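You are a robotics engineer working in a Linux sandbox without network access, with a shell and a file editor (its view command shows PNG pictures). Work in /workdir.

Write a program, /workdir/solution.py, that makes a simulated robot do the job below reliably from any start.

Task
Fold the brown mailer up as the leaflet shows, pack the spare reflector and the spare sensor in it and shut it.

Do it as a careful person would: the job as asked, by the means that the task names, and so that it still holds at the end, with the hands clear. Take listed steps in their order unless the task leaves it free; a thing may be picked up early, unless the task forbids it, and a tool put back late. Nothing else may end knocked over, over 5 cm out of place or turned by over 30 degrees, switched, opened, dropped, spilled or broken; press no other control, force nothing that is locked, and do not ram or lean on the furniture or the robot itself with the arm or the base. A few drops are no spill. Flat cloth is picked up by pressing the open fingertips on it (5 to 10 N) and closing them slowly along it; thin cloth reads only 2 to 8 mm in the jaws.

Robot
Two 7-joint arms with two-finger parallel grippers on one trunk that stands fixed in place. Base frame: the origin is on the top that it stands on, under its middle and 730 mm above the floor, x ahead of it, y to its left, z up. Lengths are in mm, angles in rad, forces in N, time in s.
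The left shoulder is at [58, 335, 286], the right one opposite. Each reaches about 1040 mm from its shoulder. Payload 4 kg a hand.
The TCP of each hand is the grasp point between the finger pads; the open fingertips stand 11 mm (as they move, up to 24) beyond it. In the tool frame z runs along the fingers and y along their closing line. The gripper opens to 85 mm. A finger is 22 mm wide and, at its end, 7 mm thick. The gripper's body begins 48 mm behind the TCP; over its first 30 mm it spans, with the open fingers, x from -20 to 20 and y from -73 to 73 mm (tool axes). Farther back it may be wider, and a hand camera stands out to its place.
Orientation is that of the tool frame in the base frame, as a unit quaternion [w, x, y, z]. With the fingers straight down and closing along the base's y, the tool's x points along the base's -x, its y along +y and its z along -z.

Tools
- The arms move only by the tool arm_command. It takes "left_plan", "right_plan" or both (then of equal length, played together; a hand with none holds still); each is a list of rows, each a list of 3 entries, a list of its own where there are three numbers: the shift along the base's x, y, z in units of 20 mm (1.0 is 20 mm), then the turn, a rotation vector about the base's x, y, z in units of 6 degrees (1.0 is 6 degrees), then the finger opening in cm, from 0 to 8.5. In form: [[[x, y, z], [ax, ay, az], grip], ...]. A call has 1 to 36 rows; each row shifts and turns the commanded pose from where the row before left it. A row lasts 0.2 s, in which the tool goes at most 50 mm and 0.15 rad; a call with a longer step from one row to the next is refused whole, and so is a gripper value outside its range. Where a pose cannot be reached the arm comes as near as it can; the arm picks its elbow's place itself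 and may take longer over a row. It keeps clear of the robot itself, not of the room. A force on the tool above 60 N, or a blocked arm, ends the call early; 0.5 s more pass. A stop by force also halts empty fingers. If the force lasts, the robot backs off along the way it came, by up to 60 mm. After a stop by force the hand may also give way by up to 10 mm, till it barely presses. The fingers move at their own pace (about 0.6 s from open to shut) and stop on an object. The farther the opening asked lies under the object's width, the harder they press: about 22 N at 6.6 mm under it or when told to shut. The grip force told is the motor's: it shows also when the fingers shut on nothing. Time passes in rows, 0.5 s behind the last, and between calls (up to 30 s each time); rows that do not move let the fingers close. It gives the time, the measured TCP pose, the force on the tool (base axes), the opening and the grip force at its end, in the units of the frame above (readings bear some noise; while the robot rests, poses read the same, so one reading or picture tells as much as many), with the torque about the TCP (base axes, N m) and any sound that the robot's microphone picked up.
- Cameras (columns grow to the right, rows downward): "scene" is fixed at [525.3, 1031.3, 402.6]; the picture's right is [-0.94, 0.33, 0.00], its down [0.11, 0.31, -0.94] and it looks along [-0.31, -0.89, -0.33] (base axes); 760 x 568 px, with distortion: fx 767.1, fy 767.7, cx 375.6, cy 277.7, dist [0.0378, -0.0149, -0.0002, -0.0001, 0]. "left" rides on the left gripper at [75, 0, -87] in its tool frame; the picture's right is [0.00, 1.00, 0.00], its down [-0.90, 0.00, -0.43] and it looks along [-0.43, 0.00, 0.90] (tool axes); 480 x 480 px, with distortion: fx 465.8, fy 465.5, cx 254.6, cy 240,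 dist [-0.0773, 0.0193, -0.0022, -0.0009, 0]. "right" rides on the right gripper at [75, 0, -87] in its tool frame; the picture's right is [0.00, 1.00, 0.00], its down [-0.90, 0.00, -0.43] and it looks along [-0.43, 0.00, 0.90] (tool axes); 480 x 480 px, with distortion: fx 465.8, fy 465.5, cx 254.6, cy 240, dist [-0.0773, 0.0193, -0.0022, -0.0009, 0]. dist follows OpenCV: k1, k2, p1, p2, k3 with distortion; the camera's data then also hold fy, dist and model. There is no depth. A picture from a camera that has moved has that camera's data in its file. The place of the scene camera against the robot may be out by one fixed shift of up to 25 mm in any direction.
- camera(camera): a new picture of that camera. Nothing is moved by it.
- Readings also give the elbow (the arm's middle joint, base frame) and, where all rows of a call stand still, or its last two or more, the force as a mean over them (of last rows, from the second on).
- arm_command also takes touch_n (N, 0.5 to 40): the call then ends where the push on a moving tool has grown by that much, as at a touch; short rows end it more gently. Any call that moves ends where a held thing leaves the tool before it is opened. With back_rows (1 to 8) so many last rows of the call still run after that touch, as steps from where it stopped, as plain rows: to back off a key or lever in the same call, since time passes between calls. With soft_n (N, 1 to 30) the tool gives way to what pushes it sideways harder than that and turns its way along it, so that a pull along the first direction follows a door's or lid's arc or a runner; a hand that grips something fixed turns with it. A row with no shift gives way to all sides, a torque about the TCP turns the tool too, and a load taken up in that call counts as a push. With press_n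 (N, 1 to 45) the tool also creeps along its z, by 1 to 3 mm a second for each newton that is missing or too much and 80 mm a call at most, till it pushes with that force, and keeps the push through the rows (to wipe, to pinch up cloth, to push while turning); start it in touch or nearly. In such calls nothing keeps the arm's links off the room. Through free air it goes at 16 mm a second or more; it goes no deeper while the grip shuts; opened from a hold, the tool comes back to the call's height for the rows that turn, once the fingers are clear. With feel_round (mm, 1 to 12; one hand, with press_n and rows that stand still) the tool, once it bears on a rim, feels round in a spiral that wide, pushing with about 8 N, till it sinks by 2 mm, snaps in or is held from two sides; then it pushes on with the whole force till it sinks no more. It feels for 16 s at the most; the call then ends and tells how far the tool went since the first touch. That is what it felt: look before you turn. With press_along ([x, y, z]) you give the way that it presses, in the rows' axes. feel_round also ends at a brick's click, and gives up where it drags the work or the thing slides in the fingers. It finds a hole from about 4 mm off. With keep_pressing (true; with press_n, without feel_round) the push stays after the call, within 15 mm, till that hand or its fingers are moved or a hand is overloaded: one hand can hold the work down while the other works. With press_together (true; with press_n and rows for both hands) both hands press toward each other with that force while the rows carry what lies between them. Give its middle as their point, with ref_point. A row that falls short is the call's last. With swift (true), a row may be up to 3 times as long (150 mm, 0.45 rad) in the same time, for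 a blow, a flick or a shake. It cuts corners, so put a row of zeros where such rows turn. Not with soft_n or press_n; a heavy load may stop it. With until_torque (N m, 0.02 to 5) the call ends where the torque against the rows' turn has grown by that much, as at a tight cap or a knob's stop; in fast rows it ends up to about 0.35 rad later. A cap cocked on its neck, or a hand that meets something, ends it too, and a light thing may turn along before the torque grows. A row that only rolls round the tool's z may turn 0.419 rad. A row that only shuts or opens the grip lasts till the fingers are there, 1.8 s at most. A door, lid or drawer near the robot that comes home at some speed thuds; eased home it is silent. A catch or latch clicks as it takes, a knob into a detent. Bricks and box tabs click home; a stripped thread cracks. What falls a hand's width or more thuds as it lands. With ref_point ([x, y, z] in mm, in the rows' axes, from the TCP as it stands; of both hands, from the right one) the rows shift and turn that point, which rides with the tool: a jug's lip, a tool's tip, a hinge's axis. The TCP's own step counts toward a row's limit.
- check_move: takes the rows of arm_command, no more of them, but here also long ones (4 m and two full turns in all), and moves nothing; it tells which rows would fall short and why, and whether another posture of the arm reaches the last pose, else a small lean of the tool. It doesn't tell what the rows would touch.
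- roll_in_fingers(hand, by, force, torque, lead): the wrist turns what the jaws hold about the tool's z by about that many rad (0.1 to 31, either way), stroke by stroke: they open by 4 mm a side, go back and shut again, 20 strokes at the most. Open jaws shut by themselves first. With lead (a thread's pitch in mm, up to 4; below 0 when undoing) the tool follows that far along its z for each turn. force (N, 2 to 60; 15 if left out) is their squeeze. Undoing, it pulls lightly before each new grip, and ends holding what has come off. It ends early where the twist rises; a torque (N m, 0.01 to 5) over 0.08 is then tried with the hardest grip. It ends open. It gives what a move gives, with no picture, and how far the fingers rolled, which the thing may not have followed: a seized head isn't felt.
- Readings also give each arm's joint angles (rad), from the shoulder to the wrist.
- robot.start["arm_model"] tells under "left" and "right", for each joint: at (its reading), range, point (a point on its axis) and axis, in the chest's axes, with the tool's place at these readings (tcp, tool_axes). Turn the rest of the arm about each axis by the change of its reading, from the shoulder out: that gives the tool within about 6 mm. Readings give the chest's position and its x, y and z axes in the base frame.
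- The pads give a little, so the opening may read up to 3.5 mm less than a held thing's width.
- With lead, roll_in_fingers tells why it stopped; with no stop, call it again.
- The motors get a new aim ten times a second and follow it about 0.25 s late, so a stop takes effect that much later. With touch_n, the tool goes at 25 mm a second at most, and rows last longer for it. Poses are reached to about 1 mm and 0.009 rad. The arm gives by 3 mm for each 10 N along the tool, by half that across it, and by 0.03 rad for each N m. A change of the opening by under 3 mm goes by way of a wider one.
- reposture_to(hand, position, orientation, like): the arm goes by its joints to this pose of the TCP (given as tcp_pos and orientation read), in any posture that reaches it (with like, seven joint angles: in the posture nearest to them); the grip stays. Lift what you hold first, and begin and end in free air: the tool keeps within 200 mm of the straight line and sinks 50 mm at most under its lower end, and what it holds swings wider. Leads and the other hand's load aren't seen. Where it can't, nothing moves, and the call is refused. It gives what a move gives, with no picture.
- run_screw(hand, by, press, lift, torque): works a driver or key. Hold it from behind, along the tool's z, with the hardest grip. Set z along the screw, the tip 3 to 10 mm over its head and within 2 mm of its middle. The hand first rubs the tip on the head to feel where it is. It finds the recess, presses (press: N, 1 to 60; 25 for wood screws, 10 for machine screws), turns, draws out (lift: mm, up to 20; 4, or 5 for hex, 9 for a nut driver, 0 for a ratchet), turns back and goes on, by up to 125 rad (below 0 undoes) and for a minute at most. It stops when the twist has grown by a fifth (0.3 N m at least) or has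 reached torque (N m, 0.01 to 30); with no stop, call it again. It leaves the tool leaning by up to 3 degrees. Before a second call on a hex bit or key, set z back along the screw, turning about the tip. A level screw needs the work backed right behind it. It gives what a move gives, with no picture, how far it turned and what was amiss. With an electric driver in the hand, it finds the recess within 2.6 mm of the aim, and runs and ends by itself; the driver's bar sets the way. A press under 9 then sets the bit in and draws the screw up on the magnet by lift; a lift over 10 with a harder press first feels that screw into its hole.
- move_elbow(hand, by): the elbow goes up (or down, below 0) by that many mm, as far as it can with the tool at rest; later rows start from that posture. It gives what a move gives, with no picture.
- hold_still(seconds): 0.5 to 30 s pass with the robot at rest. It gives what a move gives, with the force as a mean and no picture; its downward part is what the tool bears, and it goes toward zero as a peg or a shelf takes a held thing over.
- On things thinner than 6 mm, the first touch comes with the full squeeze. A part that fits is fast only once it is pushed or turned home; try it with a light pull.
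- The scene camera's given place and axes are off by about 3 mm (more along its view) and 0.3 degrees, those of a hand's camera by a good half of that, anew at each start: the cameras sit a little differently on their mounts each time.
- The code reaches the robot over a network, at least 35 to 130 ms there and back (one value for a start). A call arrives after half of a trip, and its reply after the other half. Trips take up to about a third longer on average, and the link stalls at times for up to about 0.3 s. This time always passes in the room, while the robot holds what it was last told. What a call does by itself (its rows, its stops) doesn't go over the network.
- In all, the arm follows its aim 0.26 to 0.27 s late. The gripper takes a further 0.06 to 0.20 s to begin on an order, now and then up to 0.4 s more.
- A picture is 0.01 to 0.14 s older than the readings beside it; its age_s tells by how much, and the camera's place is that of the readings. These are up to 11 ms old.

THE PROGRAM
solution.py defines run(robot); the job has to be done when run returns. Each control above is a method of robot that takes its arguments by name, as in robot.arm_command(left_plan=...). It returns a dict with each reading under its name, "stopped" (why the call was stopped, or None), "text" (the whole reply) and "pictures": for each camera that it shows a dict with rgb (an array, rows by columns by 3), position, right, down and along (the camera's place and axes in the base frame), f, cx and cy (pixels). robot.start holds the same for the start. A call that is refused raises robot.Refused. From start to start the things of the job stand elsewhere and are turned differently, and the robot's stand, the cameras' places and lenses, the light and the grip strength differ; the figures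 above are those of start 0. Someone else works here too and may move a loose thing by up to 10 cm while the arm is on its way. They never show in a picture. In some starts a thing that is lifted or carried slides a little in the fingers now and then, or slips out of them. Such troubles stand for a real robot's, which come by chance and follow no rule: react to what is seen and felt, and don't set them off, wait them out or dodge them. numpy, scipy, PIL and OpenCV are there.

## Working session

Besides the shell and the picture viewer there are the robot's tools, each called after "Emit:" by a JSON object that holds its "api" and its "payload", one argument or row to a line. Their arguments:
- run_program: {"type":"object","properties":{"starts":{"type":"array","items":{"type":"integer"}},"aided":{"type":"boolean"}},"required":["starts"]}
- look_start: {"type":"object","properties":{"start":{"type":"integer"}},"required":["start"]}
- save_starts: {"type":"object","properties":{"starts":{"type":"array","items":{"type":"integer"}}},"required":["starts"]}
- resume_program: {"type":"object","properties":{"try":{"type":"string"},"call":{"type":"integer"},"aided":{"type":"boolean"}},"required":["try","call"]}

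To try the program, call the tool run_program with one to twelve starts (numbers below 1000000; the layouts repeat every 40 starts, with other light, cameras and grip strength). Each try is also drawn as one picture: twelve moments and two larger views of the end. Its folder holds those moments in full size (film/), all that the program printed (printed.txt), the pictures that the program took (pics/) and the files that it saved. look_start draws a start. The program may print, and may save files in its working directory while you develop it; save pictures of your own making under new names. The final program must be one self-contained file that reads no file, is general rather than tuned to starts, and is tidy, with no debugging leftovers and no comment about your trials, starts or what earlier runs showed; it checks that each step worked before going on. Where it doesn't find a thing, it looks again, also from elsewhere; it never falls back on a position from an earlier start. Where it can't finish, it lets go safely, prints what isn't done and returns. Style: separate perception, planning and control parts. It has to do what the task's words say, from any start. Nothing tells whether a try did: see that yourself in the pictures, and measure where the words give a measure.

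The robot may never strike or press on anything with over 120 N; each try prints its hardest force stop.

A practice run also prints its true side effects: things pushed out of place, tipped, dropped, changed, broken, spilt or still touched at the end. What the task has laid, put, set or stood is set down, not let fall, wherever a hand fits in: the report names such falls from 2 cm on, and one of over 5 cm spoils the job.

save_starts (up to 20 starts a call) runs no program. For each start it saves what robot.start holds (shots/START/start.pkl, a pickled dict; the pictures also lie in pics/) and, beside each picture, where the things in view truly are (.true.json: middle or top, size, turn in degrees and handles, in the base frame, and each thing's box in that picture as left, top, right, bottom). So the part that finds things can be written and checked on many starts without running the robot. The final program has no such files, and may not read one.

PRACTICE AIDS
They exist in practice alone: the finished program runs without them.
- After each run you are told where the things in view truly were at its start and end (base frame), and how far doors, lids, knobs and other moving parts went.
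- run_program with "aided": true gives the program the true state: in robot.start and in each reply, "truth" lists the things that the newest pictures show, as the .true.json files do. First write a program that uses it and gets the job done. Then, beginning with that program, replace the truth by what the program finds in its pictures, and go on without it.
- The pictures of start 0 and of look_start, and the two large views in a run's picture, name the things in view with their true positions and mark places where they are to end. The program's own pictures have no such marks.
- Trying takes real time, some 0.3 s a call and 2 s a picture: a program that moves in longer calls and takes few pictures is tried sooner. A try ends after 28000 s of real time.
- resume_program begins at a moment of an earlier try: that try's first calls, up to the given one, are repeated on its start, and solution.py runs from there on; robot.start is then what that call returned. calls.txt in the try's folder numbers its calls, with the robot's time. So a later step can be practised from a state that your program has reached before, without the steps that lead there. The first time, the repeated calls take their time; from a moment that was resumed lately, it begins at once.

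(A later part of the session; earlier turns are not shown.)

```bash
cd /workdir && ls && wc -l src/*
```

```text
L.sh
dev
keep
log.txt
mk.py
mk.sh
pics
runs
shots
solution.py
src
start0
tab.py
  132 src/a_head.py
   91 src/a_model.py
   83 src/b_items.py
  285 src/b_see.py
  141 src/c_control.py
  246 src/c_plan.py
   59 src/dbg.py
  614 src/e_job.py
 1651 total
```

```bash
cd /workdir && cat src/e_job.py
```

```text
# ------------------------------------------------------------------------------------------
# The job
# ------------------------------------------------------------------------------------------

SIDES = (1, -1)
LOOKS = {"front": (150, -85, 250, 0, 16, 0), "above": (140, -120, 390, 0, 10, 0), "side": (175, -75, 190, 55, 9, 12)}
SURVEY = ((300, 240, -90), (380, 150, 0), (300, 240, 90))


def require(condition, trouble):
    if not condition:
        raise StepFailed(trouble)


def still(rows, opening=None):
    return [(None, None, opening)] * rows


class Worker:
    """What all the steps share: the arms, the eyes, and what is known of the things."""

    def __init__(self, robot):
        self.arms = Arms(robot)
        self.eyes = Eyes(self.arms)
        self.mailer = self.bench = self.held = None
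        self.work = Mailer(WORK_PLACE)
        self.items = {}

    def glance(self, sides, doubts=None, shift=0):
        """Brings what is known of the mailer up to date, from where these hands are. doubts gives the folds
        that may have changed, with what is expected of them."""
        views, expected = [self.eyes.view(HAND[side]) for side in sides], self.mailer.changed(doubts or {})
        dbg_track(expected, doubts, shift, len(views), self.eyes)  #DBG
        seen = track_mailer(views, expected, doubts or (), shift)
        if mismatch(views, seen) > 0.02:
            again = track_mailer(views, expected, doubts or (), 110)
            seen = min((seen, again), key=lambda mailer: mismatch(views, mailer))
        seen = dbg_seen(seen, mismatch(views, seen), doubts)  #DBG
        self.mailer = seen
        require(mismatch(views, seen) < 0.2, "the mailer does not look as it should")

    def look_pose(self, side, where="front"):
        """A place for looking at the mailer: over a front corner, from higher up, or from the side."""
        u, v, z, azimuth, forward, outward = LOOKS[where]
        return self.mailer.point(side * u, v, z), self.mailer.tool(side * azimuth, forward, side * outward), OPEN

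    def look(self, sides, doubts=None, shift=0, where="front"):
        self.arms.travel({HAND[side]: self.look_pose(side, where) for side in sides})
        self.glance(sides, doubts, shift)

    def follow(self, hand, path, speed=45, **options):
        require(self.arms.follow(hand, path, speed, **options), f"the {hand} hand was stopped ({self.arms.trouble()})")

    def both(self, path_of, speed=45, **options):
        done = self.arms.move({HAND[side]: path_of(side) for side in SIDES}, speed, **options)
        require(done, f"the hands were stopped ({self.arms.trouble()})")

    def pin(self, hand, place, frame):
        """Presses the blank on the bench with the open fingers."""
        point, rotation = self.mailer.point(*place), self.mailer.tool(*frame)
        self.arms.travel({hand: tips_on(point + 8 * UP, rotation, OPEN)})
        self.follow(hand, [tips_on(point - 12 * UP, rotation, OPEN)], 5)
        require(self.arms.force(hand)[2] > 12, "the pinning hand does not bear on the blank")

    def require_pinch(self, hand, what, thickness=CARD):
        require(abs(self.arms.opening(hand) - thickness) < 2 + thickness / 6, f"the {hand} hand missed the {what}")

    def let_go(self, hand, opening=40):
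        pose = with_grip(self.arms.here(hand), opening)
        self.arms.follow(hand, [pose] * 3 + [shifted(drawn_back(pose, 45), 15 * UP)])

    def hands_off(self):
        """Sets down what is carried, lets go and lifts both hands clear."""
        if self.held:
            hand, self.held = self.held.hand, None
            self.arms.feel(hand, -self.arms.here(hand)[0][2] * UP, 4)
            self.let_go(hand, min(OPEN, self.arms.opening(hand) + 12))
        for hand in HANDS:
            if 1.5 < self.arms.opening(hand) < 14:
                self.let_go(hand, 30)
            position, rotation, _ = self.arms.here(hand)
            if position[2] < 200:
                self.arms.follow(hand, [(vec(*position[:2], 200), rotation, None)], 25)

    def attempt(self, step, arguments, folds, tries=3):
        """Does a step. After a failure it takes the hands off, looks at these folds and begins the step anew."""
        for number in range(tries):
            try:
                if number:
                    self.hands_off()
                if number and folds:
                    self.look(SIDES, {name: self.mailer[name] for name in folds}, 40, "above")
                return step(*arguments)
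            except (StepFailed, self.arms.robot.Refused) as trouble:
                print(f"{step.__name__.replace('_', ' ')}: {trouble}")
                dbg("FAILED", step.__name__, trouble)  #DBG
        raise StepFailed


class Surveyor(Worker):
    """Finds the things."""

    def views_from(self, places, height=400):
        """A view from each hand at its (x, y, azimuth)."""
        self.arms.travel({hand: (vec(x, y, height), tool(azimuth), OPEN) for hand, (x, y, azimuth) in places.items()})
        return [self.eyes.view(hand) for hand in places]

    def overview(self):
        return [view for x, y, azimuth in SURVEY
                for view in self.views_from({HAND[side]: (x, side * y, side * azimuth) for side in SIDES})]

    def survey(self):
        views = self.overview()
        mailer, share = search_blank(views)
        require(share > 0.4, "the flat mailer is not to be seen")
        self.mailer = self.eyes.calibrate(views, mailer)
        dbg_seen(self.mailer, mismatch(views, self.mailer), None); dbg(self.eyes.mounts, self.eyes.gains)  #DBG
        require(mismatch(views, self.mailer) < 0.1, "the views of the flat mailer do not agree")
        self.bench = bench_map(views, self.mailer)
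        for name in Item.SIZES:
            self.find(name, views)

    def find(self, name, views=()):
        """Finds an item: in these views, else from above its last place, else all over the bench."""
        item, sure = search_item(views, name, self.bench)
        guess = item or self.items.get(name)
        if sure < 0.5 and guess:
            side = 1 if guess.centre[1] > 0 else -1
            self.stand_by(HAND[-side])
            for ahead, azimuth in ((80, 0), (20, -side * 50)):
                x, y = max(guess.centre[0] + ahead, 310), guess.centre[1] - side * 50
                closer = self.views_from({HAND[side]: (x, y, azimuth)}, 330)
                item, sure = max((item, sure), search_item(closer, name, self.bench), key=lambda found: found[1])
                if sure >= 0.5:
                    break
        if item is None:
            wide = self.views_from({HAND[side]: (330, side * 320, -side * 35) for side in SIDES})
            item, sure = search_item(wide + self.overview(), name, self.bench)
        require(item, f"the {name} is not to be seen")
        dbg_item(item, sure)  #DBG
        self.items[name] = item

    def stand_by(self, hand):
        place = vec(350, SIDE[hand] * 320, 300)
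        if np.linalg.norm(self.arms.here(hand)[0] - place) > 30:
            self.arms.travel({hand: (place, tool(0), None)})


class Packer(Surveyor):
    """Moves the two items."""

    def obstacles(self, name):
        return obstacle_balls(self.mailer, [item for other, item in self.items.items() if other != name])

    def plan_packing(self, item, mailer, side):
        """A hold by the near hand in which the item can go straight into the mailer, and the way there."""
        obstacles = obstacle_balls(mailer)
        for grasp in plan_grasps(item, obstacles, self.bench, range(10, 37, 4)):
            if grasp.skew == grasp.offset == grasp.aside == 0 and SIDE[grasp.hand] * (item.centre[1] - mailer["y"]) > 0:
                way = way_to_slot(grasp, mailer, side)
                if way_is_free(grasp.hand, way, obstacles):
                    yield grasp, way

    def plan_parking(self, item, stations):
        """A hold in which the item can go to a free spot beside the work place, and the way there."""
        ground = self.bench & (BENCH.fill([other.outline(25) for other in self.items.values() if other.name != item.name]) == 0)
        ground = ground | (BENCH.fill([item.outline(25)]) > 0)
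        free = cv2.distanceTransform(ground.astype(np.uint8), cv2.DIST_L2, 5) * BENCH.cell
        free, obstacles = np.minimum(free, work_area(stations)), self.obstacles(item.name)
        spots = {hand: plan_spots(item, free, self.work, SIDE[hand])[:40] for hand in HANDS}
        for grasp in plan_grasps(item, obstacles, self.bench, range(-18, 55, 6))[:80]:
            for spot in spots[grasp.hand]:
                way = way_to_spot(grasp, spot)
                if way_is_free(grasp.hand, way, obstacles):
                    yield grasp, way
                    break

    def approach(self, name, plans):
        """Brings a hand over the item by the first plan that the robot can carry out, and looks closely."""
        item = self.items[name]
        for grasp, way in islice(plans(item), 40):
            self.stand_by(HAND[-SIDE[grasp.hand]])
            if self.arms.reaches({grasp.hand: self.arms.route(grasp.hand, grasp.hover(), 220) + [grasp.pick()] + way}):
                break
            dbg("  no:", grasp.hand, grasp.half_turn, grasp.lean, grasp.skew, grasp.offset, grasp.aside, grasp.pick()[0])  #DBG
        else:
            raise StepFailed(f"no hand can take the {name}")
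        dbg("grasp", name, grasp.hand, grasp.half_turn, grasp.lean, grasp.skew, grasp.offset, grasp.aside, way[-1][0])  #DBG
        self.arms.travel({grasp.hand: grasp.hover()}, 220)
        view = self.eyes.view(grasp.hand)
        sharpness, seen = fit_outline(view, item, 22, item.yaw + np.arange(-12, 13))
        coloured, _ = judge_item(view, seen)
        dbg_item(seen, sharpness, coloured)  #DBG
        if sharpness < 0.5 or coloured < 0.1:
            self.arms.follow(grasp.hand, [drawn_back(grasp.hover(), 90)] * 4)
            self.find(name, [view, self.eyes.view(grasp.hand)])
            return None
        self.items[name] = grasp.item = seen
        return grasp, way

    def transfer(self, name, plans):
        """Picks the item up, carries it along the planned way and sets it down."""
        for _ in range(3):
            ready = self.approach(name, plans)
            if ready:
                break
        require(ready, f"the {name} is not where it was seen")
        grasp, way = ready
        hand, width = grasp.hand, grasp.item.width
        self.follow(hand, [grasp.hover(), drawn_back(grasp.pick(), 36)], 20)
        require(self.arms.feel(hand, 36 * grasp.pick()[1][:, 2], 6) > 33, f"the fingers touched something above the {name}")
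        self.follow(hand, still(5, width - 8))
        if abs(self.arms.opening(hand) - width) > 4:
            self.let_go(hand, width + 26)
            raise StepFailed(f"the fingers missed the {name}")
        self.held = grasp
        lifted = shifted(self.arms.here(hand), 35 * UP)
        arrived = self.arms.follow(hand, [lifted] + way[1:] + still(2), 30, spin=6, carrying=True)
        drop = way[-1][0][2] - grasp.pick()[0][2]
        left = drop - self.arms.feel(hand, -(drop + 3) * UP, 3, 4) if arrived else drop
        if self.arms.opening(hand) < width - 5:
            self.held = None
            self.items[name] = Item(name, self.arms.pose(hand)[0], grasp.item.yaw)
            raise StepFailed(f"the {name} slipped out of the fingers")
        require(left < 12, f"the hand with the {name} was stopped ({self.arms.trouble()})")
        self.held = None
        pose = with_grip(self.arms.here(hand), width + 10)
        self.follow(hand, [pose] * 4 + [shifted(drawn_back(pose, 25), 10 * UP), shifted(drawn_back(pose, 70), 50 * UP)]
                    + still(3), 30)
        self.items[name] = Item(name, pose[0] + 15 * pose[1][:, 2], tool_angles(pose[1])[0])
        view = self.eyes.view(hand)
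        sharpness, seen = fit_outline(view, self.items[name], 20, self.items[name].yaw + np.arange(-10, 11))
        dbg_item(seen, sharpness, *judge_item(view, seen))  #DBG
        require(sharpness > 0.45 and judge_item(view, seen)[0] > 0.1, f"the {name} is not where it was set down")
        self.items[name] = seen

    def with_search(self, name, step):
        """Does step; if it fails, the item is looked for before the next attempt."""
        try:
            step()
        except StepFailed:
            self.hands_off()
            self.find(name)
            raise

    def clear_away(self, name):
        """Moves the item aside if it lies where the mailer is to be folded."""
        item, stations = self.items[name], [self.mailer, self.work]
        if room_for(item, work_area(stations)) < 10 or abs(item.centre[1] - self.work["y"]) < 255:
            self.with_search(name, lambda: self.transfer(name, lambda item: self.plan_parking(item, stations)))

    def is_packed(self, name):
        corners = (self.items[name].outline() - self.mailer.origin) @ self.mailer.frame
        return abs(corners[:, 0]).max() < 86 and abs(corners[:, 1] - 4).max() < 53

    def pack(self, name):
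        others = [self.items[other] for other in self.items if other != name and self.is_packed(other)]
        offset = (others[0] if others else self.items[name]).centre - self.mailer.origin
        side = np.sign(offset @ self.mailer.u) * (-1 if others else 1)

        def step():
            if not any(self.plan_packing(self.items[name], self.mailer, side)):
                self.transfer(name, lambda item: self.plan_parking(item, [self.mailer]))
            self.transfer(name, lambda item: self.plan_packing(item, self.mailer, side))
            require(self.is_packed(name), f"the {name} does not lie well inside")

        if not self.is_packed(name):
            self.with_search(name, step)


class Folder(Surveyor):
    """Folds the blank up into an open box."""

    def raise_edge(self, hand, rotation, crease, length, bite=11):
        """Lifts a flat panel by its edge: first a little by friction, then from below to nearly upright."""
        def at(distance, z):
            return crease.beside(rotation, distance + 7, z)

        self.arms.travel({hand: at(length + 7, 5)}, 130)
        path = [at(length + beyond, -2) for beyond in (7, 1, -5, -bite, -bite)]
        self.follow(hand, path + [at(length * cos(angle) - bite, length * sin(angle) - 3) for angle in (15, 30, 42)], 20)
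        self.follow(hand, [at(length + 3, 22), at(length + 16, 14), at(length + 16, 2)], 12)
        stations = ((10, 8, 12), (20, 8, 12), (32, 8, 14), (45, 6, 17), (57, 3, 20), (68, 0, 20), (80, 0, 20))
        self.follow(hand, [crease.prop(rotation, angle, length, *rest) for angle, *rest in stations], 12)

    def ease_back(self, hand, rotation, crease, length):
        self.follow(hand, [crease.prop(rotation, angle, length + 3) for angle in (68, 55, 40, 20)], 12)

    def at_work_place(self):
        return np.linalg.norm(self.mailer.origin - self.work.origin) < 15 and abs(wrap(self.mailer["yaw"] - 90)) < 5

    def fetch_blank(self):
< truncated lines 294-360 >
...0, 125, 140, 155, 166, 175), 46), 8)
            self.follow(hand, crease.sweep(rotation, (160, 140, 120, 100, 85), 46) + [crease.beside(rotation, 36, 46)], 10)
        if mailer[inner] < 22:
            crease, rotation = Crease(mailer.point(side * 176, 15, CARD / 2), outward), mailer.tool(0, 12)
            self.raise_edge(hand, rotation, crease, 63)
            self.ease_back(hand, rotation, crease, 63)
        self.look(SIDES, {"front": 80, front_ear: 87, back_ear: 89, inner: 31})
        require(min(self.mailer[front_ear], self.mailer[back_ear]) > 70, "an ear does not stay turned in")
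        require(self.mailer[inner] > 22, "the inner wall did not rise")

    @staticmethod
    def ear_pose(mailer, side, angle, hold, lean, sink=0.0, opening=0):
        """The fingers on a back ear, hold = (along the back wall, along the ear), with the wall at angle."""
        crease = Crease(mailer.point(side * 104.5, 66.5, CARD / 2), mailer.v)
        point = crease.at(angle, hold[0]) + hold[1] * crease.along(angle + 90) - sink * UP
        return point, mailer.tool(0, lean), opening

    def pinch_ears(self, sides, angle, hold, lean):
        poses = {HAND[side]: self.ear_pose(self.mailer, side, angle, hold, lean, opening=45) for side in sides}
        self.arms.travel({hand: drawn_back(pose, 45) for hand, pose in poses.items()}, 120)
        require(self.arms.move({hand: [pose] + still(4, 0) for hand, pose in poses.items()}, 15), "an ear is in the way")
        for hand in poses:
            self.require_pinch(hand, "back ear")

    def raise_back_wall(self, side):
        """Raises the back wall by its ears, in strokes between which the hands take a new grip in turn. The blank
        slides forward meanwhile so that the lid clears the mast. The hand of the other side goes on holding."""
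        def slid(angle):
            ahead = SLIDE * np.interp(angle, (16, 24, 32, 40, 48), (1, 0.95, 0.65, 0.3, 0))
            return self.mailer.changed({**WORK_PLACE, "x": self.work["x"] + ahead, "back": angle})

        start = first = min(self.mailer["back"], 80)
        for end in (angle for angle in (30, 60, 89) if angle > first + 5):
            hold, lean = ((25, 54), start) if start < 25 else ((50, 45), -3)
            for sides in [SIDES] if start == first else [[-side], [side]]:
                if start != first:
                    self.let_go(HAND[sides[0]])
                self.pinch_ears(sides, self.mailer["back"], hold, lean)
            self.both(lambda k: [self.ear_pose(slid(angle), k, angle, hold, lean + angle - start, (angle - start) / 15)
                                 for angle in np.linspace(start, end, 7)], 10)
            self.mailer, start = slid(end).changed({"back": end - 1}), end
        self.let_go(HAND[side])
        self.look([side], {"back": 89}, 10)
        require(self.mailer["back"] > 83, "the back wall is not upright")

    def right_front_wall(self, side):
        """Pushes the front wall just past upright, so that its ears lie below the wall tops."""
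        crease, rotation = front_crease(self.mailer, side * 55), self.mailer.tool(0, 17)
        self.arms.travel({HAND[side]: crease.push(rotation, 62, 50)})
        self.follow(HAND[side], crease.sweep(rotation, (80, 90, 95, 95, 95, 85, 70, 60), 50), 6)

    def roll_wall(self, side):
        """Raises the outer wall, rolls the inner wall over the ears and presses its tabs into their slots."""
        mailer, hand, v = self.mailer, HAND[side], 30
        rotation, chain = mailer.tool(0, 17), Crease(mailer.point(side * 108, v, CARD / 2), side * mailer.u)

        def at(u, z, opening=0, tilt=0, width=0):
            return with_grip(tips_on(mailer.point(side * u, v, z), mailer.tool(0, 17, -side * tilt), width), opening)

        def under_edge(outer, inner, clear=0):
            point = chain.at(outer, 70) + 62 * chain.along(outer + inner) + (13 + clear) * chain.flat
            return tips_on(vec(*point[:2], max(4, point[2] - 25)), rotation)

        def on_inner_wall(outer, top, inner, radius, opening=0):
            """The finger that is nearer the mailer's middle on the inner wall, at these three folds."""
            point = chain.at(outer, 63) + 7 * chain.along(outer + top) + radius * chain.along(outer + top + inner)
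            inward = chain.along(outer + top + inner + 90)
            finger = -np.sign(rotation[:, 1] @ chain.flat)
            middle = rotation @ vec(0, finger * (opening / 2 + 3.5), 0)
            lead = ((tip_corners(opening, (finger,)) @ rotation.T - middle) @ inward).max()
            return tips_at(point - (lead + CARD / 2) * inward - middle, rotation, opening)

        clicks = self.arms.clicks
        self.arms.travel({hand: under_edge(0, 25, 8)})
        self.follow(hand, [under_edge(*folds) for folds in ((0, 35), (2, 50), (10, 60), (18, 68))]
                    + [on_inner_wall(outer, 10, 62, 36) for outer in (30, 45, 60, 75, 90)], 8)
        self.follow(hand, [on_inner_wall(*state) for state in ((75, 7, 52, 36), (60, 4, 40, 36), (52, 2, 36, 34))], 8)
        self.follow(hand, [on_inner_wall(*state) for state in ((58, 3, 40, 20), (66, 4, 44, 8), (80, 4, 44, 7))], 6)
        self.follow(hand, [at(*place) for place in ((108, 80), (104, 77), (101, 74), (99, 70), (99, 66), (100, 63),
                                                   (102, 60), (103, 58), (103, 58))] + still(2), 2)
        self.follow(hand, [at(103, 70), at(125, 80), at(160, 80)] + still(2, 50), 8)
        self.follow(hand, [on_inner_wall(*folds, 35, 50) for folds in ((42, 42, 30), (60, 50, 40), (75, 58, 46), (90, 66, 52))], 8)
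        for width, z in ((44, 28), (40, 16), (40, 6), (30, 6), (22, 7), (15, 8)):
            self.follow(hand, [at(110 - width / 2, z, width, width=width)], 4)
        self.follow(hand, [at(104.5, 8, width=9)] * 3, 3)
        self.follow(hand, [at(105, 7, tilt=3, width=9), at(105.5, 7, tilt=6, width=9)] + still(2), 3)
        self.follow(hand, [at(104.5, 7, width=9)] + still(3, 24), 3)

        def top(v, z, opening=0):
            return with_grip(tips_on(mailer.point(side * 104, v, z), mailer.tool(0, 12)), opening)

        self.follow(hand, [top(10, 78, 24)] + still(3, 0), 20)
        for v in (10, -30, 35):
            self.follow(hand, [top(v, 78), top(v, 68)], 20)
            self.follow(hand, [top(v, 58)] * 3, 2)
            self.follow(hand, [top(v, 78)])
            if self.arms.clicks >= clicks + 2:
                break
        self.mailer = mailer.changed({("outer", side): 90, ("top", side): 84, ("inner", side): 96})
        return self.arms.clicks > clicks

    def hold_wall(self, side, v):
        """Holds the box by a finished side wall."""
        pose = with_grip(tips_on(self.mailer.point(side * 104.5, v, 20), self.mailer.tool(0, 15), 9), 40)
        self.arms.travel({HAND[side]: shifted(pose, 60 * UP)})
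        self.follow(HAND[side], [pose] + still(4, 0) + [with_grip(shifted(pose, -2.5 * UP), 0)], 20)
        self.require_pinch(HAND[side], "side wall", 9.5)

    def release_wall(self, side):
        pose = with_grip(self.arms.here(HAND[side]), 35)
        self.follow(HAND[side], [pose] * 3 + [shifted(pose, 100 * UP)])

    def close_first_side(self):
        self.raise_back_wall(1)
        self.right_front_wall(1)
        require(self.roll_wall(1), "the first side wall did not click home")

    def close_second_side(self):
        self.hold_wall(1, 25)
        if self.arms.opening("right") < 14:
            self.let_go("right")
        self.mailer = self.mailer.changed({"back": 85, "front": 87})
        self.look([-1], shift=10)
        require(self.roll_wall(-1), "the second side wall did not click home")
        self.release_wall(1)
        self.look(SIDES, {("outer", side): 90 for side in SIDES})
        require(min(self.mailer["outer", side] for side in SIDES) > 82, "a side wall has sprung open")


class Closer(Folder):
    """Shuts the lid. Its angles count from upright toward the front."""

    def lid_crease(self, u=0.0, v=66.5):
        return Crease(self.mailer.point(u, v, 64.5), UP, -self.mailer.v)

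    def crease_tuck(self, side):
        """Bends the tuck flap over while the other hand holds the box."""
        self.hold_wall(-side, -20)
        hand, lid = HAND[side], self.lid_crease(side * 20)
        root = self.mailer.outlines()["lid"][1:3].mean(0) - lid.point
        rest = np.degrees(np.arctan2(-root @ self.mailer.v, root[2]))

        def on_flap(angle, flap, radius, opening=0):
            return tips_at(lid.at(angle, 130) + radius * lid.along(flap), self.mailer.tool(side * 90, flap), opening)

        grip = on_flap(rest, rest + 4, 28, 60)
        self.arms.travel({hand: shifted(grip, 55 * UP)}, 330)
        self.follow(hand, [grip] + [on_flap(rest, rest + 4, 28)] * 4, 20)
        self.require_pinch(hand, "tuck flap")
        bend = ((-8, 15), (-14, 35), (-22, 55), (-28, 70), (-32, 80), (-32, 80))
        self.follow(hand, [on_flap(*angles, 28) for angles in bend], 10, spin=5.7)
        self.follow(hand, [on_flap(*angles, 28) for angles in ((-10, 68), (14, 68), (6, 60))]
                    + [on_flap(6, 60, 28, 40)] * 3 + [on_flap(6, 60, 85, 40)], 15, spin=5.7)
        self.arms.travel({hand: (self.mailer.point(side * 230, -80, 300), self.mailer.tool(side * 60), None)})
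        self.release_wall(-side)
        self.look(SIDES, {"lid": 2, "tuck": 53}, where="above")
        require(self.mailer["tuck"] > 40, "the tuck flap does not stay bent")

    def wing_pose(self, side, angle, fold, opening=0):
        """The fingers on a wing that is folded in by fold, with the lid at angle."""
        lid = self.lid_crease(side * 96.5)
        wing = side * self.mailer.u * cos(fold) + lid.along(angle + 90) * sin(fold)
        rotation = tool_frame(-lid.along(angle) * cos(20) - wing * sin(20), wing)
        return tips_at(lid.at(angle, 80) + 42 * wing, rotation, opening)

    def enter_wings(self):
        """Turns both wings in and lowers the lid till they stand between the side walls."""
        self.arms.travel({HAND[side]: drawn_back(self.wing_pose(side, 5, 0, 70), 45) for side in SIDES})
        self.both(lambda side: [self.wing_pose(side, 5, 0, 70)] + [self.wing_pose(side, 5, 0)] * 4, 20)
        for hand in HANDS:
            self.require_pinch(hand, "wing")
        self.both(lambda side: [self.wing_pose(side, 4, fold) for fold in (20, 40, 60, 80, 95, 95)], 12, spin=6.9)
        self.both(lambda side: [self.wing_pose(side, *angles) for angles in ((12, 95), (22, 95), (32, 95))], 8)
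        self.both(lambda side: [self.wing_pose(side, angle, 93) for angle in (42, 50, 50)], 8)

    def leave_wing(self, side):
        pose = self.wing_pose(side, 50, 90, 22)
        self.follow(HAND[side], [pose] * 4 + [drawn_back(pose, 42)], 25)
        self.follow(HAND[side], [(self.mailer.point(side * 130, -120, 135), self.mailer.tool(0, 55), 22),
                                 (self.mailer.point(side * 190, -125, 165), self.mailer.tool(0, 45), 0)])

    def shut_lid(self, side=1):
        """One finger takes the lid over and brings it down while the other steers the tuck flap in."""
        self.enter_wings()
        mailer, steering, pressing = self.mailer, HAND[side], HAND[-side]
        lid, behind, ahead = self.lid_crease(v=69), mailer.tool(180, -10), mailer.tool(0, 22)

        def on_lid(angle, depth=1.5):
            return shifted(lid.push(behind, angle, 24), depth * lid.along(angle + 90))

        def on_flap(angle, fold, radius):
            return Crease(lid.at(angle, 130), UP, -mailer.v).push(ahead, angle + fold, radius)

        self.leave_wing(-side)
        self.follow(pressing, [(mailer.point(-side * 190, -60, 230), mailer.tool(0), 0)])
        self.arms.travel({pressing: on_lid(50, -12)}, 230)
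        self.follow(pressing, [on_lid(50, -3), on_lid(52), on_lid(52)], 5)
        self.leave_wing(side)
        self.follow(steering, [(mailer.point(side * 120, -110, 220), ahead, 0), on_flap(52, 30, 45)])
        for state in ((53, 60, 44), (53, 80, 40), (53, 100, 36), (54, 112, 34)):
            self.follow(steering, [on_flap(*state)] * 2, 6)
        for angle, fold, radius in ((60, 111, 32), (65, 109, 32), (70, 107, 30), (75, 105, 24), (79, 102, 17)):
            self.both(lambda k: [on_flap(angle, fold, radius) if k == side else on_lid(angle + 1)] * 2, 5)
        self.follow(steering, [shifted(self.arms.here(steering), 10 * UP - 25 * mailer.v), (mailer.point(0, -90, 150), ahead, 0)])
        self.follow(pressing, [on_lid(angle) for angle in (84, 88, 92, 92)], 3)
        self.follow(steering, [tips_on(mailer.point(0, -45, z), mailer.tool(0, 10)) for z in (100, 75)])
        self.follow(steering, [tips_on(mailer.point(0, -45, 58), mailer.tool(0, 10))] * 3, 3)
        self.both(lambda k: [shifted(self.arms.here(HAND[k]), 100 * UP + k * aside * mailer.u) for aside in (0, 130)])
        self.mailer = mailer.changed({"back": 88})
        self.look(SIDES, {"lid": 93, "tuck": 88, **{("wing", k): 89 for k in SIDES}}, 10, "side")
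        require(self.mailer["back"] + self.mailer["lid"] > 173, "the lid does not stay shut")
        require(min(self.mailer["wing", k] for k in SIDES) > 75 and self.mailer["tuck"] > 75, "a flap stands outside")


class Job(Packer, Closer):
    """All the steps in their order."""

    def steps(self):
        """What each step is called, the step, its arguments, and the folds that a failed attempt leaves in doubt."""
        def sided(side, *panels):
            return [(panel, side) for panel in panels]

        yield "finding the mailer and the spare parts", self.survey, (), []
        for name in self.items:
            yield "making room", self.clear_away, (name,), ["front"]
        yield "the front wall", self.fold_front_wall, (), ["front", *sided(1, "front ear"), *sided(-1, "front ear")]
        for side in SIDES:
            yield "the ears", self.crease_side, (side,), sided(side, "front ear", "back ear", "inner")
        yield "the back wall and the first side wall", self.close_first_side, (), ["back", *sided(1, "outer", "top", "inner")]
        yield "the second side wall", self.close_second_side, (), sided(-1, "outer", "top", "inner")
        for name in self.items:
            yield f"packing the {name}", self.pack, (name,), ["lid"]
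        yield "the tuck flap", self.prepare_lid, (), ["lid", "tuck"]
        yield "shutting the lid", self.shut_lid, (), ["lid", "tuck", *sided(1, "wing"), *sided(-1, "wing")]

    def prepare_lid(self):
        self.look(SIDES, {"lid": 0}, where="above")
        self.crease_tuck(1)


def run(robot):
    job = Job(robot)
    dbg_count = -1  #DBG
    for what, *step in job.steps():
        dbg_count += 1  #DBG
        if dbg_step(job, dbg_count, what): continue  #DBG
        try:
            job.attempt(*step)
        except StepFailed:
            print(f"Not done: {what}, and all that comes after it.")
            break
    else:
        print("Done: the mailer is folded, packed and shut.")
    if STOP: return  #DBG
    job.hands_off()
```

Emit:
{"api": "run_program", "payload": {
  "starts": [14,0,1,17,23,38,4,10],
  "aided": true
}}

```text
start 14: the program crashed; ended at 4 s after 2 calls; force stops 0; side effects: none; picture: runs/043_start14/film.png
truly, at the start (base frame, mm): brown mailer middle [279.0, 33.0, 2.0], turned 102.0 degrees; spare reflector middle [207.0, 354.0, 9.0], turned 82.0 degrees; brown mailer inside top [275.0, 32.0, 3.0], turned 102.0 degrees; spare sensor middle [159.0, -261.0, 11.0], turned 146.0 degrees; brown mailer left front ear middle [401.0, -79.0, 2.0], turned to -0.0 degrees (shut 90.0, open 0.0); brown mailer right front ear middle [346.0, 185.0, 2.0], turned to -0.0 degrees (shut 90.0, open 0.0); brown mailer left wall top middle [315.0, -138.0, 2.0], turned to 0.0 degrees (shut 90.0, open 0.0); brown mailer left outer wall middle [307.0, -104.0, 2.0], turned to 0.0 degrees (shut 90.0, open 0.0); brown mailer left inner wall middle [321.0, -172.0, 2.0], turned to 0.0 degrees (shut 90.0, open 0.0); brown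 mailer front wall middle [375.0, 53.0, 2.0], turned to 0.0 degrees (shut 90.0, open 0.0); brown mailer right outer wall middle [251.0, 170.0, 2.0], turned to 0.0 degrees (shut 90.0, open 0.0); brown mailer right wall top middle [244.0, 204.0, 2.0], turned to 0.0 degrees (shut 90.0, open 0.0); brown mailer right inner wall middle [237.0, 238.0, 2.0], turned to 0.0 degrees (shut 90.0, open 0.0); brown mailer left back ear middle [212.0, -118.0, 2.0], turned to 0.0 degrees (shut 90.0, open 0.0); brown mailer right back ear middle [157.0, 146.0, 2.0], turned to 0.0 degrees (shut 90.0, open 0.0); brown mailer back wall middle [183.0, 13.0, 2.0], turned to -0.0 degrees (shut 90.0, open 0.0)
truly, at the end (base frame, mm): brown mailer middle [279.0, 33.0, 2.0], turned 102.0 degrees; spare reflector middle [207.0, 354.0, 9.0], turned 82.0 degrees; brown mailer inside top [275.0, 32.0, 3.0], turned 102.0 degrees; spare sensor middle [159.0, -261.0, 11.0], turned 146.0 degrees; brown mailer right inner wall middle [237.0, 238.0, 2.0], turned to 0.0 degrees (shut 90.0, open 0.0); brown mailer right wall top middle [244.0, 204.0, 2.0], turned to 0.0 degrees (shut 90.0, open 0.0); brown mailer right front ear middle [346.0, 185.0, 2.0], turned to -0.0 degrees (shut 90.0, open 0.0); brown mailer left inner wall middle [321.0, -172.0, 2.0], turned to 0.0 degrees (shut 90.0, open 0.0); brown mailer right outer wall middle [251.0, 170.0, 2.0], turned to 0.0 degrees (shut 90.0, open 0.0); brown mailer left wall top middle [315.0, -138.0, 2.0], turned to 0.0 degrees (shut 90.0, open 0.0); brown mailer left outer wall middle [307.0, -104.0, 2.0], turned to 0.0 degrees (shut 90.0, open 0.0); brown mailer left back ear middle [212.0, -118.0, 2.0], turned to 0.0 degrees (shut 90.0, open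 0.0); brown mailer right back ear middle [157.0, 146.0, 2.0], turned to 0.0 degrees (shut 90.0, open 0.0); brown mailer left front ear middle [401.0, -79.0, 2.0], turned to -0.0 degrees (shut 90.0, open 0.0); brown mailer front wall middle [375.0, 53.0, 2.0], turned to 0.0 degrees (shut 90.0, open 0.0)
truly, parts that move: brown mailer left front ear turns from 90 (shut) to 0 (open) degrees: -0 at the start, -0 to -0 on the way, -0 at the end; brown mailer right front ear turns from 90 (shut) to 0 (open) degrees: -0 at the start, -0 to -0 on the way, -0 at the end; brown mailer left wall top turns from 90 (shut) to 0 (open) degrees: 0 at the start, 0 to 0 on the way, 0 at the end; brown mailer left outer wall turns from 90 (shut) to 0 (open) degrees: 0 at the start, 0 to 0 on the way, 0 at the end; brown mailer left inner wall turns from 90 (shut) to 0 (open) degrees: 0 at the start, 0 to 0 on the way, 0 at the end; brown mailer front wall turns from 90 (shut) to 0 (open) degrees: 0 at the start, 0 to 0 on the way, 0 at the end; brown mailer right outer wall turns from 90 (shut) to 0 (open) degrees: 0 at the start, 0 to 0 on the way, 0 at the end; brown mailer right wall top turns from 90 (shut) to 0 (open) degrees: 0 at the start, 0 to 0 on the way, 0 at the end
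Traceback (most recent call last):
  File "solution.py", line 1644, in run
    job.attempt(*step)
    ~~~~~~~~~~~^^^^^^^
  File "solution.py", line 1131, in attempt
    return step(*arguments)
  File "solution.py", line 1151, in survey
    views = self.overview()
  File "solution.py", line 1148, in overview
    for view in self.views_from({HAND[side]: (x, side * y, side * azimuth) for side in SIDES})]
                ~~~~~~~~~~~~~~~^^^^^^^^^^^^^^^^^^^^^^^^^^^^^^^^^^^^^^^^^^^^^^^^^^^^^^^^^^^^^^^
  File "solution.py", line 1144, in views_from
    return [self.eyes.view(hand) for hand in places]
            ~~~~~~~~~~~~~~^^^^^^
  File "solution.py", line 638, in view
    return View(hand, self.arms.picture(hand), self.arms.opening(hand), self.mounts[hand], self.gains[hand])
                      ~~~~~~~~~~~~~~~~~^^^^^^
  File "solution.py", line 936, in picture
    dbg_note(reply, camera)  #DBG
    ~~~~~~~~^^^^^^^^^^^^^^^
  File "solution.py", line 242, in dbg_note
    with open('shots.jsonl','a') as f: print(json.dumps(dict(camera=camera,at=dbg_caller(),truth=TRUTH,seen=SEEN,call=NCALL[0],opening=r[camera+'_opening'])),file=f)
                                                                                                                                       ~^^^^^^^^^^^^^^^^^^^
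KeyError: 'left_opening'

start 0: the program crashed; ended at 10 s after 3 calls; force stops 0; side effects: none; picture: runs/043_start0/film.png
truly, at the start (base frame, mm): brown mailer middle [258.0, 75.0, 2.0], turned 58.0 degrees; spare reflector middle [244.0, 467.0, 9.0], turned -116.0 degrees; brown mailer inside top [254.0, 77.0, 3.0], turned 58.0 degrees; spare sensor middle [95.0, -134.0, 11.0], turned -32.0 degrees; brown mailer front wall middle [340.0, 22.0, 2.0], turned to 0.0 degrees (shut 90.0, open 0.0); brown mailer right front ear middle [412.0, 137.0, 2.0], turned to -0.0 degrees (shut 90.0, open 0.0); brown mailer right outer wall middle [333.0, 193.0, 2.0], turned to 0.0 degrees (shut 90.0, open 0.0); brown mailer left front ear middle [267.0, -91.0, 2.0], turned to -0.0 degrees (shut 90.0, open 0.0); brown mailer right wall top middle [352.0, 222.0, 2.0], turned to 0.0 degrees (shut 90.0, open 0.0); brown mailer left outer wall middle [183.0, -43.0, 2.0], turned to 0.0 degrees (shut 90.0, open 0.0); brown mailer right inner wall middle [370.0, 251.0, 2.0], turned to 0.0 degrees (shut 90.0, open 0.0); brown mailer back wall middle [175.0, 128.0, 2.0], turned to -0.0 degrees (shut 90.0, open 0.0); brown mailer left wall top middle [164.0, -73.0, 2.0], turned to 0.0 degrees (shut 90.0, open 0.0); brown mailer right back ear middle [249.0, 240.0, 2.0], turned to 0.0 degrees (shut 90.0, open 0.0); brown mailer left inner wall middle [145.0, -102.0, 2.0], turned to 0.0 degrees (shut 90.0, open 0.0); brown mailer left back ear middle [104.0, 13.0, 2.0], turned to 0.0 degrees (shut 90.0, open 0.0)
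truly, at the end (base frame, mm): brown mailer middle [258.0, 75.0, 2.0], turned 58.0 degrees; spare reflector middle [244.0, 467.0, 9.0], turned -116.0 degrees; brown mailer inside top [254.0, 77.0, 3.0], turned 58.0 degrees; spare sensor middle [95.0, -134.0, 11.0], turned -32.0 degrees; brown mailer right back ear middle [249.0, 240.0, 2.0], turned to 0.0 degrees (shut 90.0, open 0.0); brown mailer right wall top middle [352.0, 222.0, 2.0], turned to 0.0 degrees (shut 90.0, open 0.0); brown mailer right outer wall middle [333.0, 193.0, 2.0], turned to 0.0 degrees (shut 90.0, open 0.0); brown mailer right inner wall middle [370.0, 251.0, 2.0], turned to 0.0 degrees (shut 90.0, open 0.0); brown mailer right lid wing middle [157.0, 282.0, 2.0], turned to 0.0 degrees (shut 90.0, open 0.0); brown mailer left front ear middle [267.0, -91.0, 2.0], turned to -0.0 degrees (shut 90.0, open 0.0); brown mailer right front ear middle [412.0, 137.0, 2.0], turned to -0.0 degrees (shut 90.0, open 0.0); brown mailer back wall middle [175.0, 128.0, 2.0], turned to -0.0 degrees (shut 90.0, open 0.0); brown mailer left inner wall middle [145.0, -102.0, 2.0], turned to 0.0 degrees (shut 90.0, open 0.0)
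truly, parts that move: brown mailer front wall turns from 90 (shut) to 0 (open) degrees: 0 at the start, 0 to 0 on the way, 0 at the end; brown mailer right front ear turns from 90 (shut) to 0 (open) degrees: -0 at the start, -0 to -0 on the way, -0 at the end; brown mailer right outer wall turns from 90 (shut) to 0 (open) degrees: 0 at the start, 0 to 0 on the way, 0 at the end; brown mailer left front ear turns from 90 (shut) to 0 (open) degrees: -0 at the start, -0 to -0 on the way, -0 at the end; brown mailer right wall top turns from 90 (shut) to 0 (open) degrees: 0 at the start, 0 to 0 on the way, 0 at the end; brown mailer left outer wall turns from 90 (shut) to 0 (open) degrees: 0 at the start, 0 to 0 on the way, 0 at the end; brown mailer right inner wall turns from 90 (shut) to 0 (open) degrees: 0 at the start, 0 to 0 on the way, 0 at the end; brown mailer back wall turns from 90 (shut) to 0 (open) degrees: -0 at the start, -0 to -0 on the way, -0 at the end
Traceback (most recent call last):
  File "solution.py", line 1644, in run
    job.attempt(*step)
    ~~~~~~~~~~~^^^^^^^
  File "solution.py", line 1131, in attempt
    return step(*arguments)
  File "solution.py", line 1151, in survey
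    views = self.overview()
  File "solution.py", line 1148, in overview
    for view in self.views_from({HAND[side]: (x, side * y, side * azimuth) for side in SIDES})]
                ~~~~~~~~~~~~~~~^^^^^^^^^^^^^^^^^^^^^^^^^^^^^^^^^^^^^^^^^^^^^^^^^^^^^^^^^^^^^^^
  File "solution.py", line 1144, in views_from
    return [self.eyes.view(hand) for hand in places]
            ~~~~~~~~~~~~~~^^^^^^
  File "solution.py", line 638, in view
    return View(hand, self.arms.picture(hand), self.arms.opening(hand), self.mounts[hand], self.gains[hand])
                      ~~~~~~~~~~~~~~~~~^^^^^^
  File "solution.py", line 936, in picture
    dbg_note(reply, camera)  #DBG
    ~~~~~~~~^^^^^^^^^^^^^^^
  File "solution.py", line 242, in dbg_note
    with open('shots.jsonl','a') as f: print(json.dumps(dict(camera=camera,at=dbg_caller(),truth=TRUTH,seen=SEEN,call=NCALL[0],opening=r[camera+'_opening'])),file=f)
                                                                                                                                       ~^^^^^^^^^^^^^^^^^^^
KeyError: 'left_opening'

start 1: the program crashed; ended at 10 s after 3 calls; force stops 0; side effects: none; picture: runs/043_start1/film.png
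truly, at the start (base frame, mm): brown mailer middle [258.0, -129.0, 2.0], turned 106.0 degrees; spare reflector middle [48.0, 200.0, 9.0], turned -154.0 degrees; brown mailer inside top [254.0, -130.0, 3.0], turned 106.0 degrees; spare sensor middle [272.0, -446.0, 11.0], turned -43.0 degrees; brown mailer front wall middle [352.0, -103.0, 2.0], turned to 0.0 degrees (shut 90.0, open 0.0); brown mailer right front ear middle [315.0, 27.0, 2.0], turned to -0.0 degrees (shut 90.0, open 0.0); brown mailer left front ear middle [388.0, -233.0, 2.0], turned to -0.0 degrees (shut 90.0, open 0.0); brown mailer left inner wall middle [314.0, -330.0, 2.0], turned to 0.0 degrees (shut 90.0, open 0.0); brown mailer left wall top middle [305.0, -297.0, 2.0], turned to 0.0 degrees (shut 90.0, open 0.0); dustpan middle [420.0, -950.0, 399.0], turned -90.0 degrees; brown mailer left outer wall middle [296.0, -264.0, 2.0], turned to 0.0 degrees (shut 90.0, open 0.0); lid middle [280.0, -860.0, 22.0], turned -90.0 degrees; brown mailer right outer wall middle [220.0, 6.0, 2.0], turned to 0.0 degrees (shut 90.0, open 0.0)
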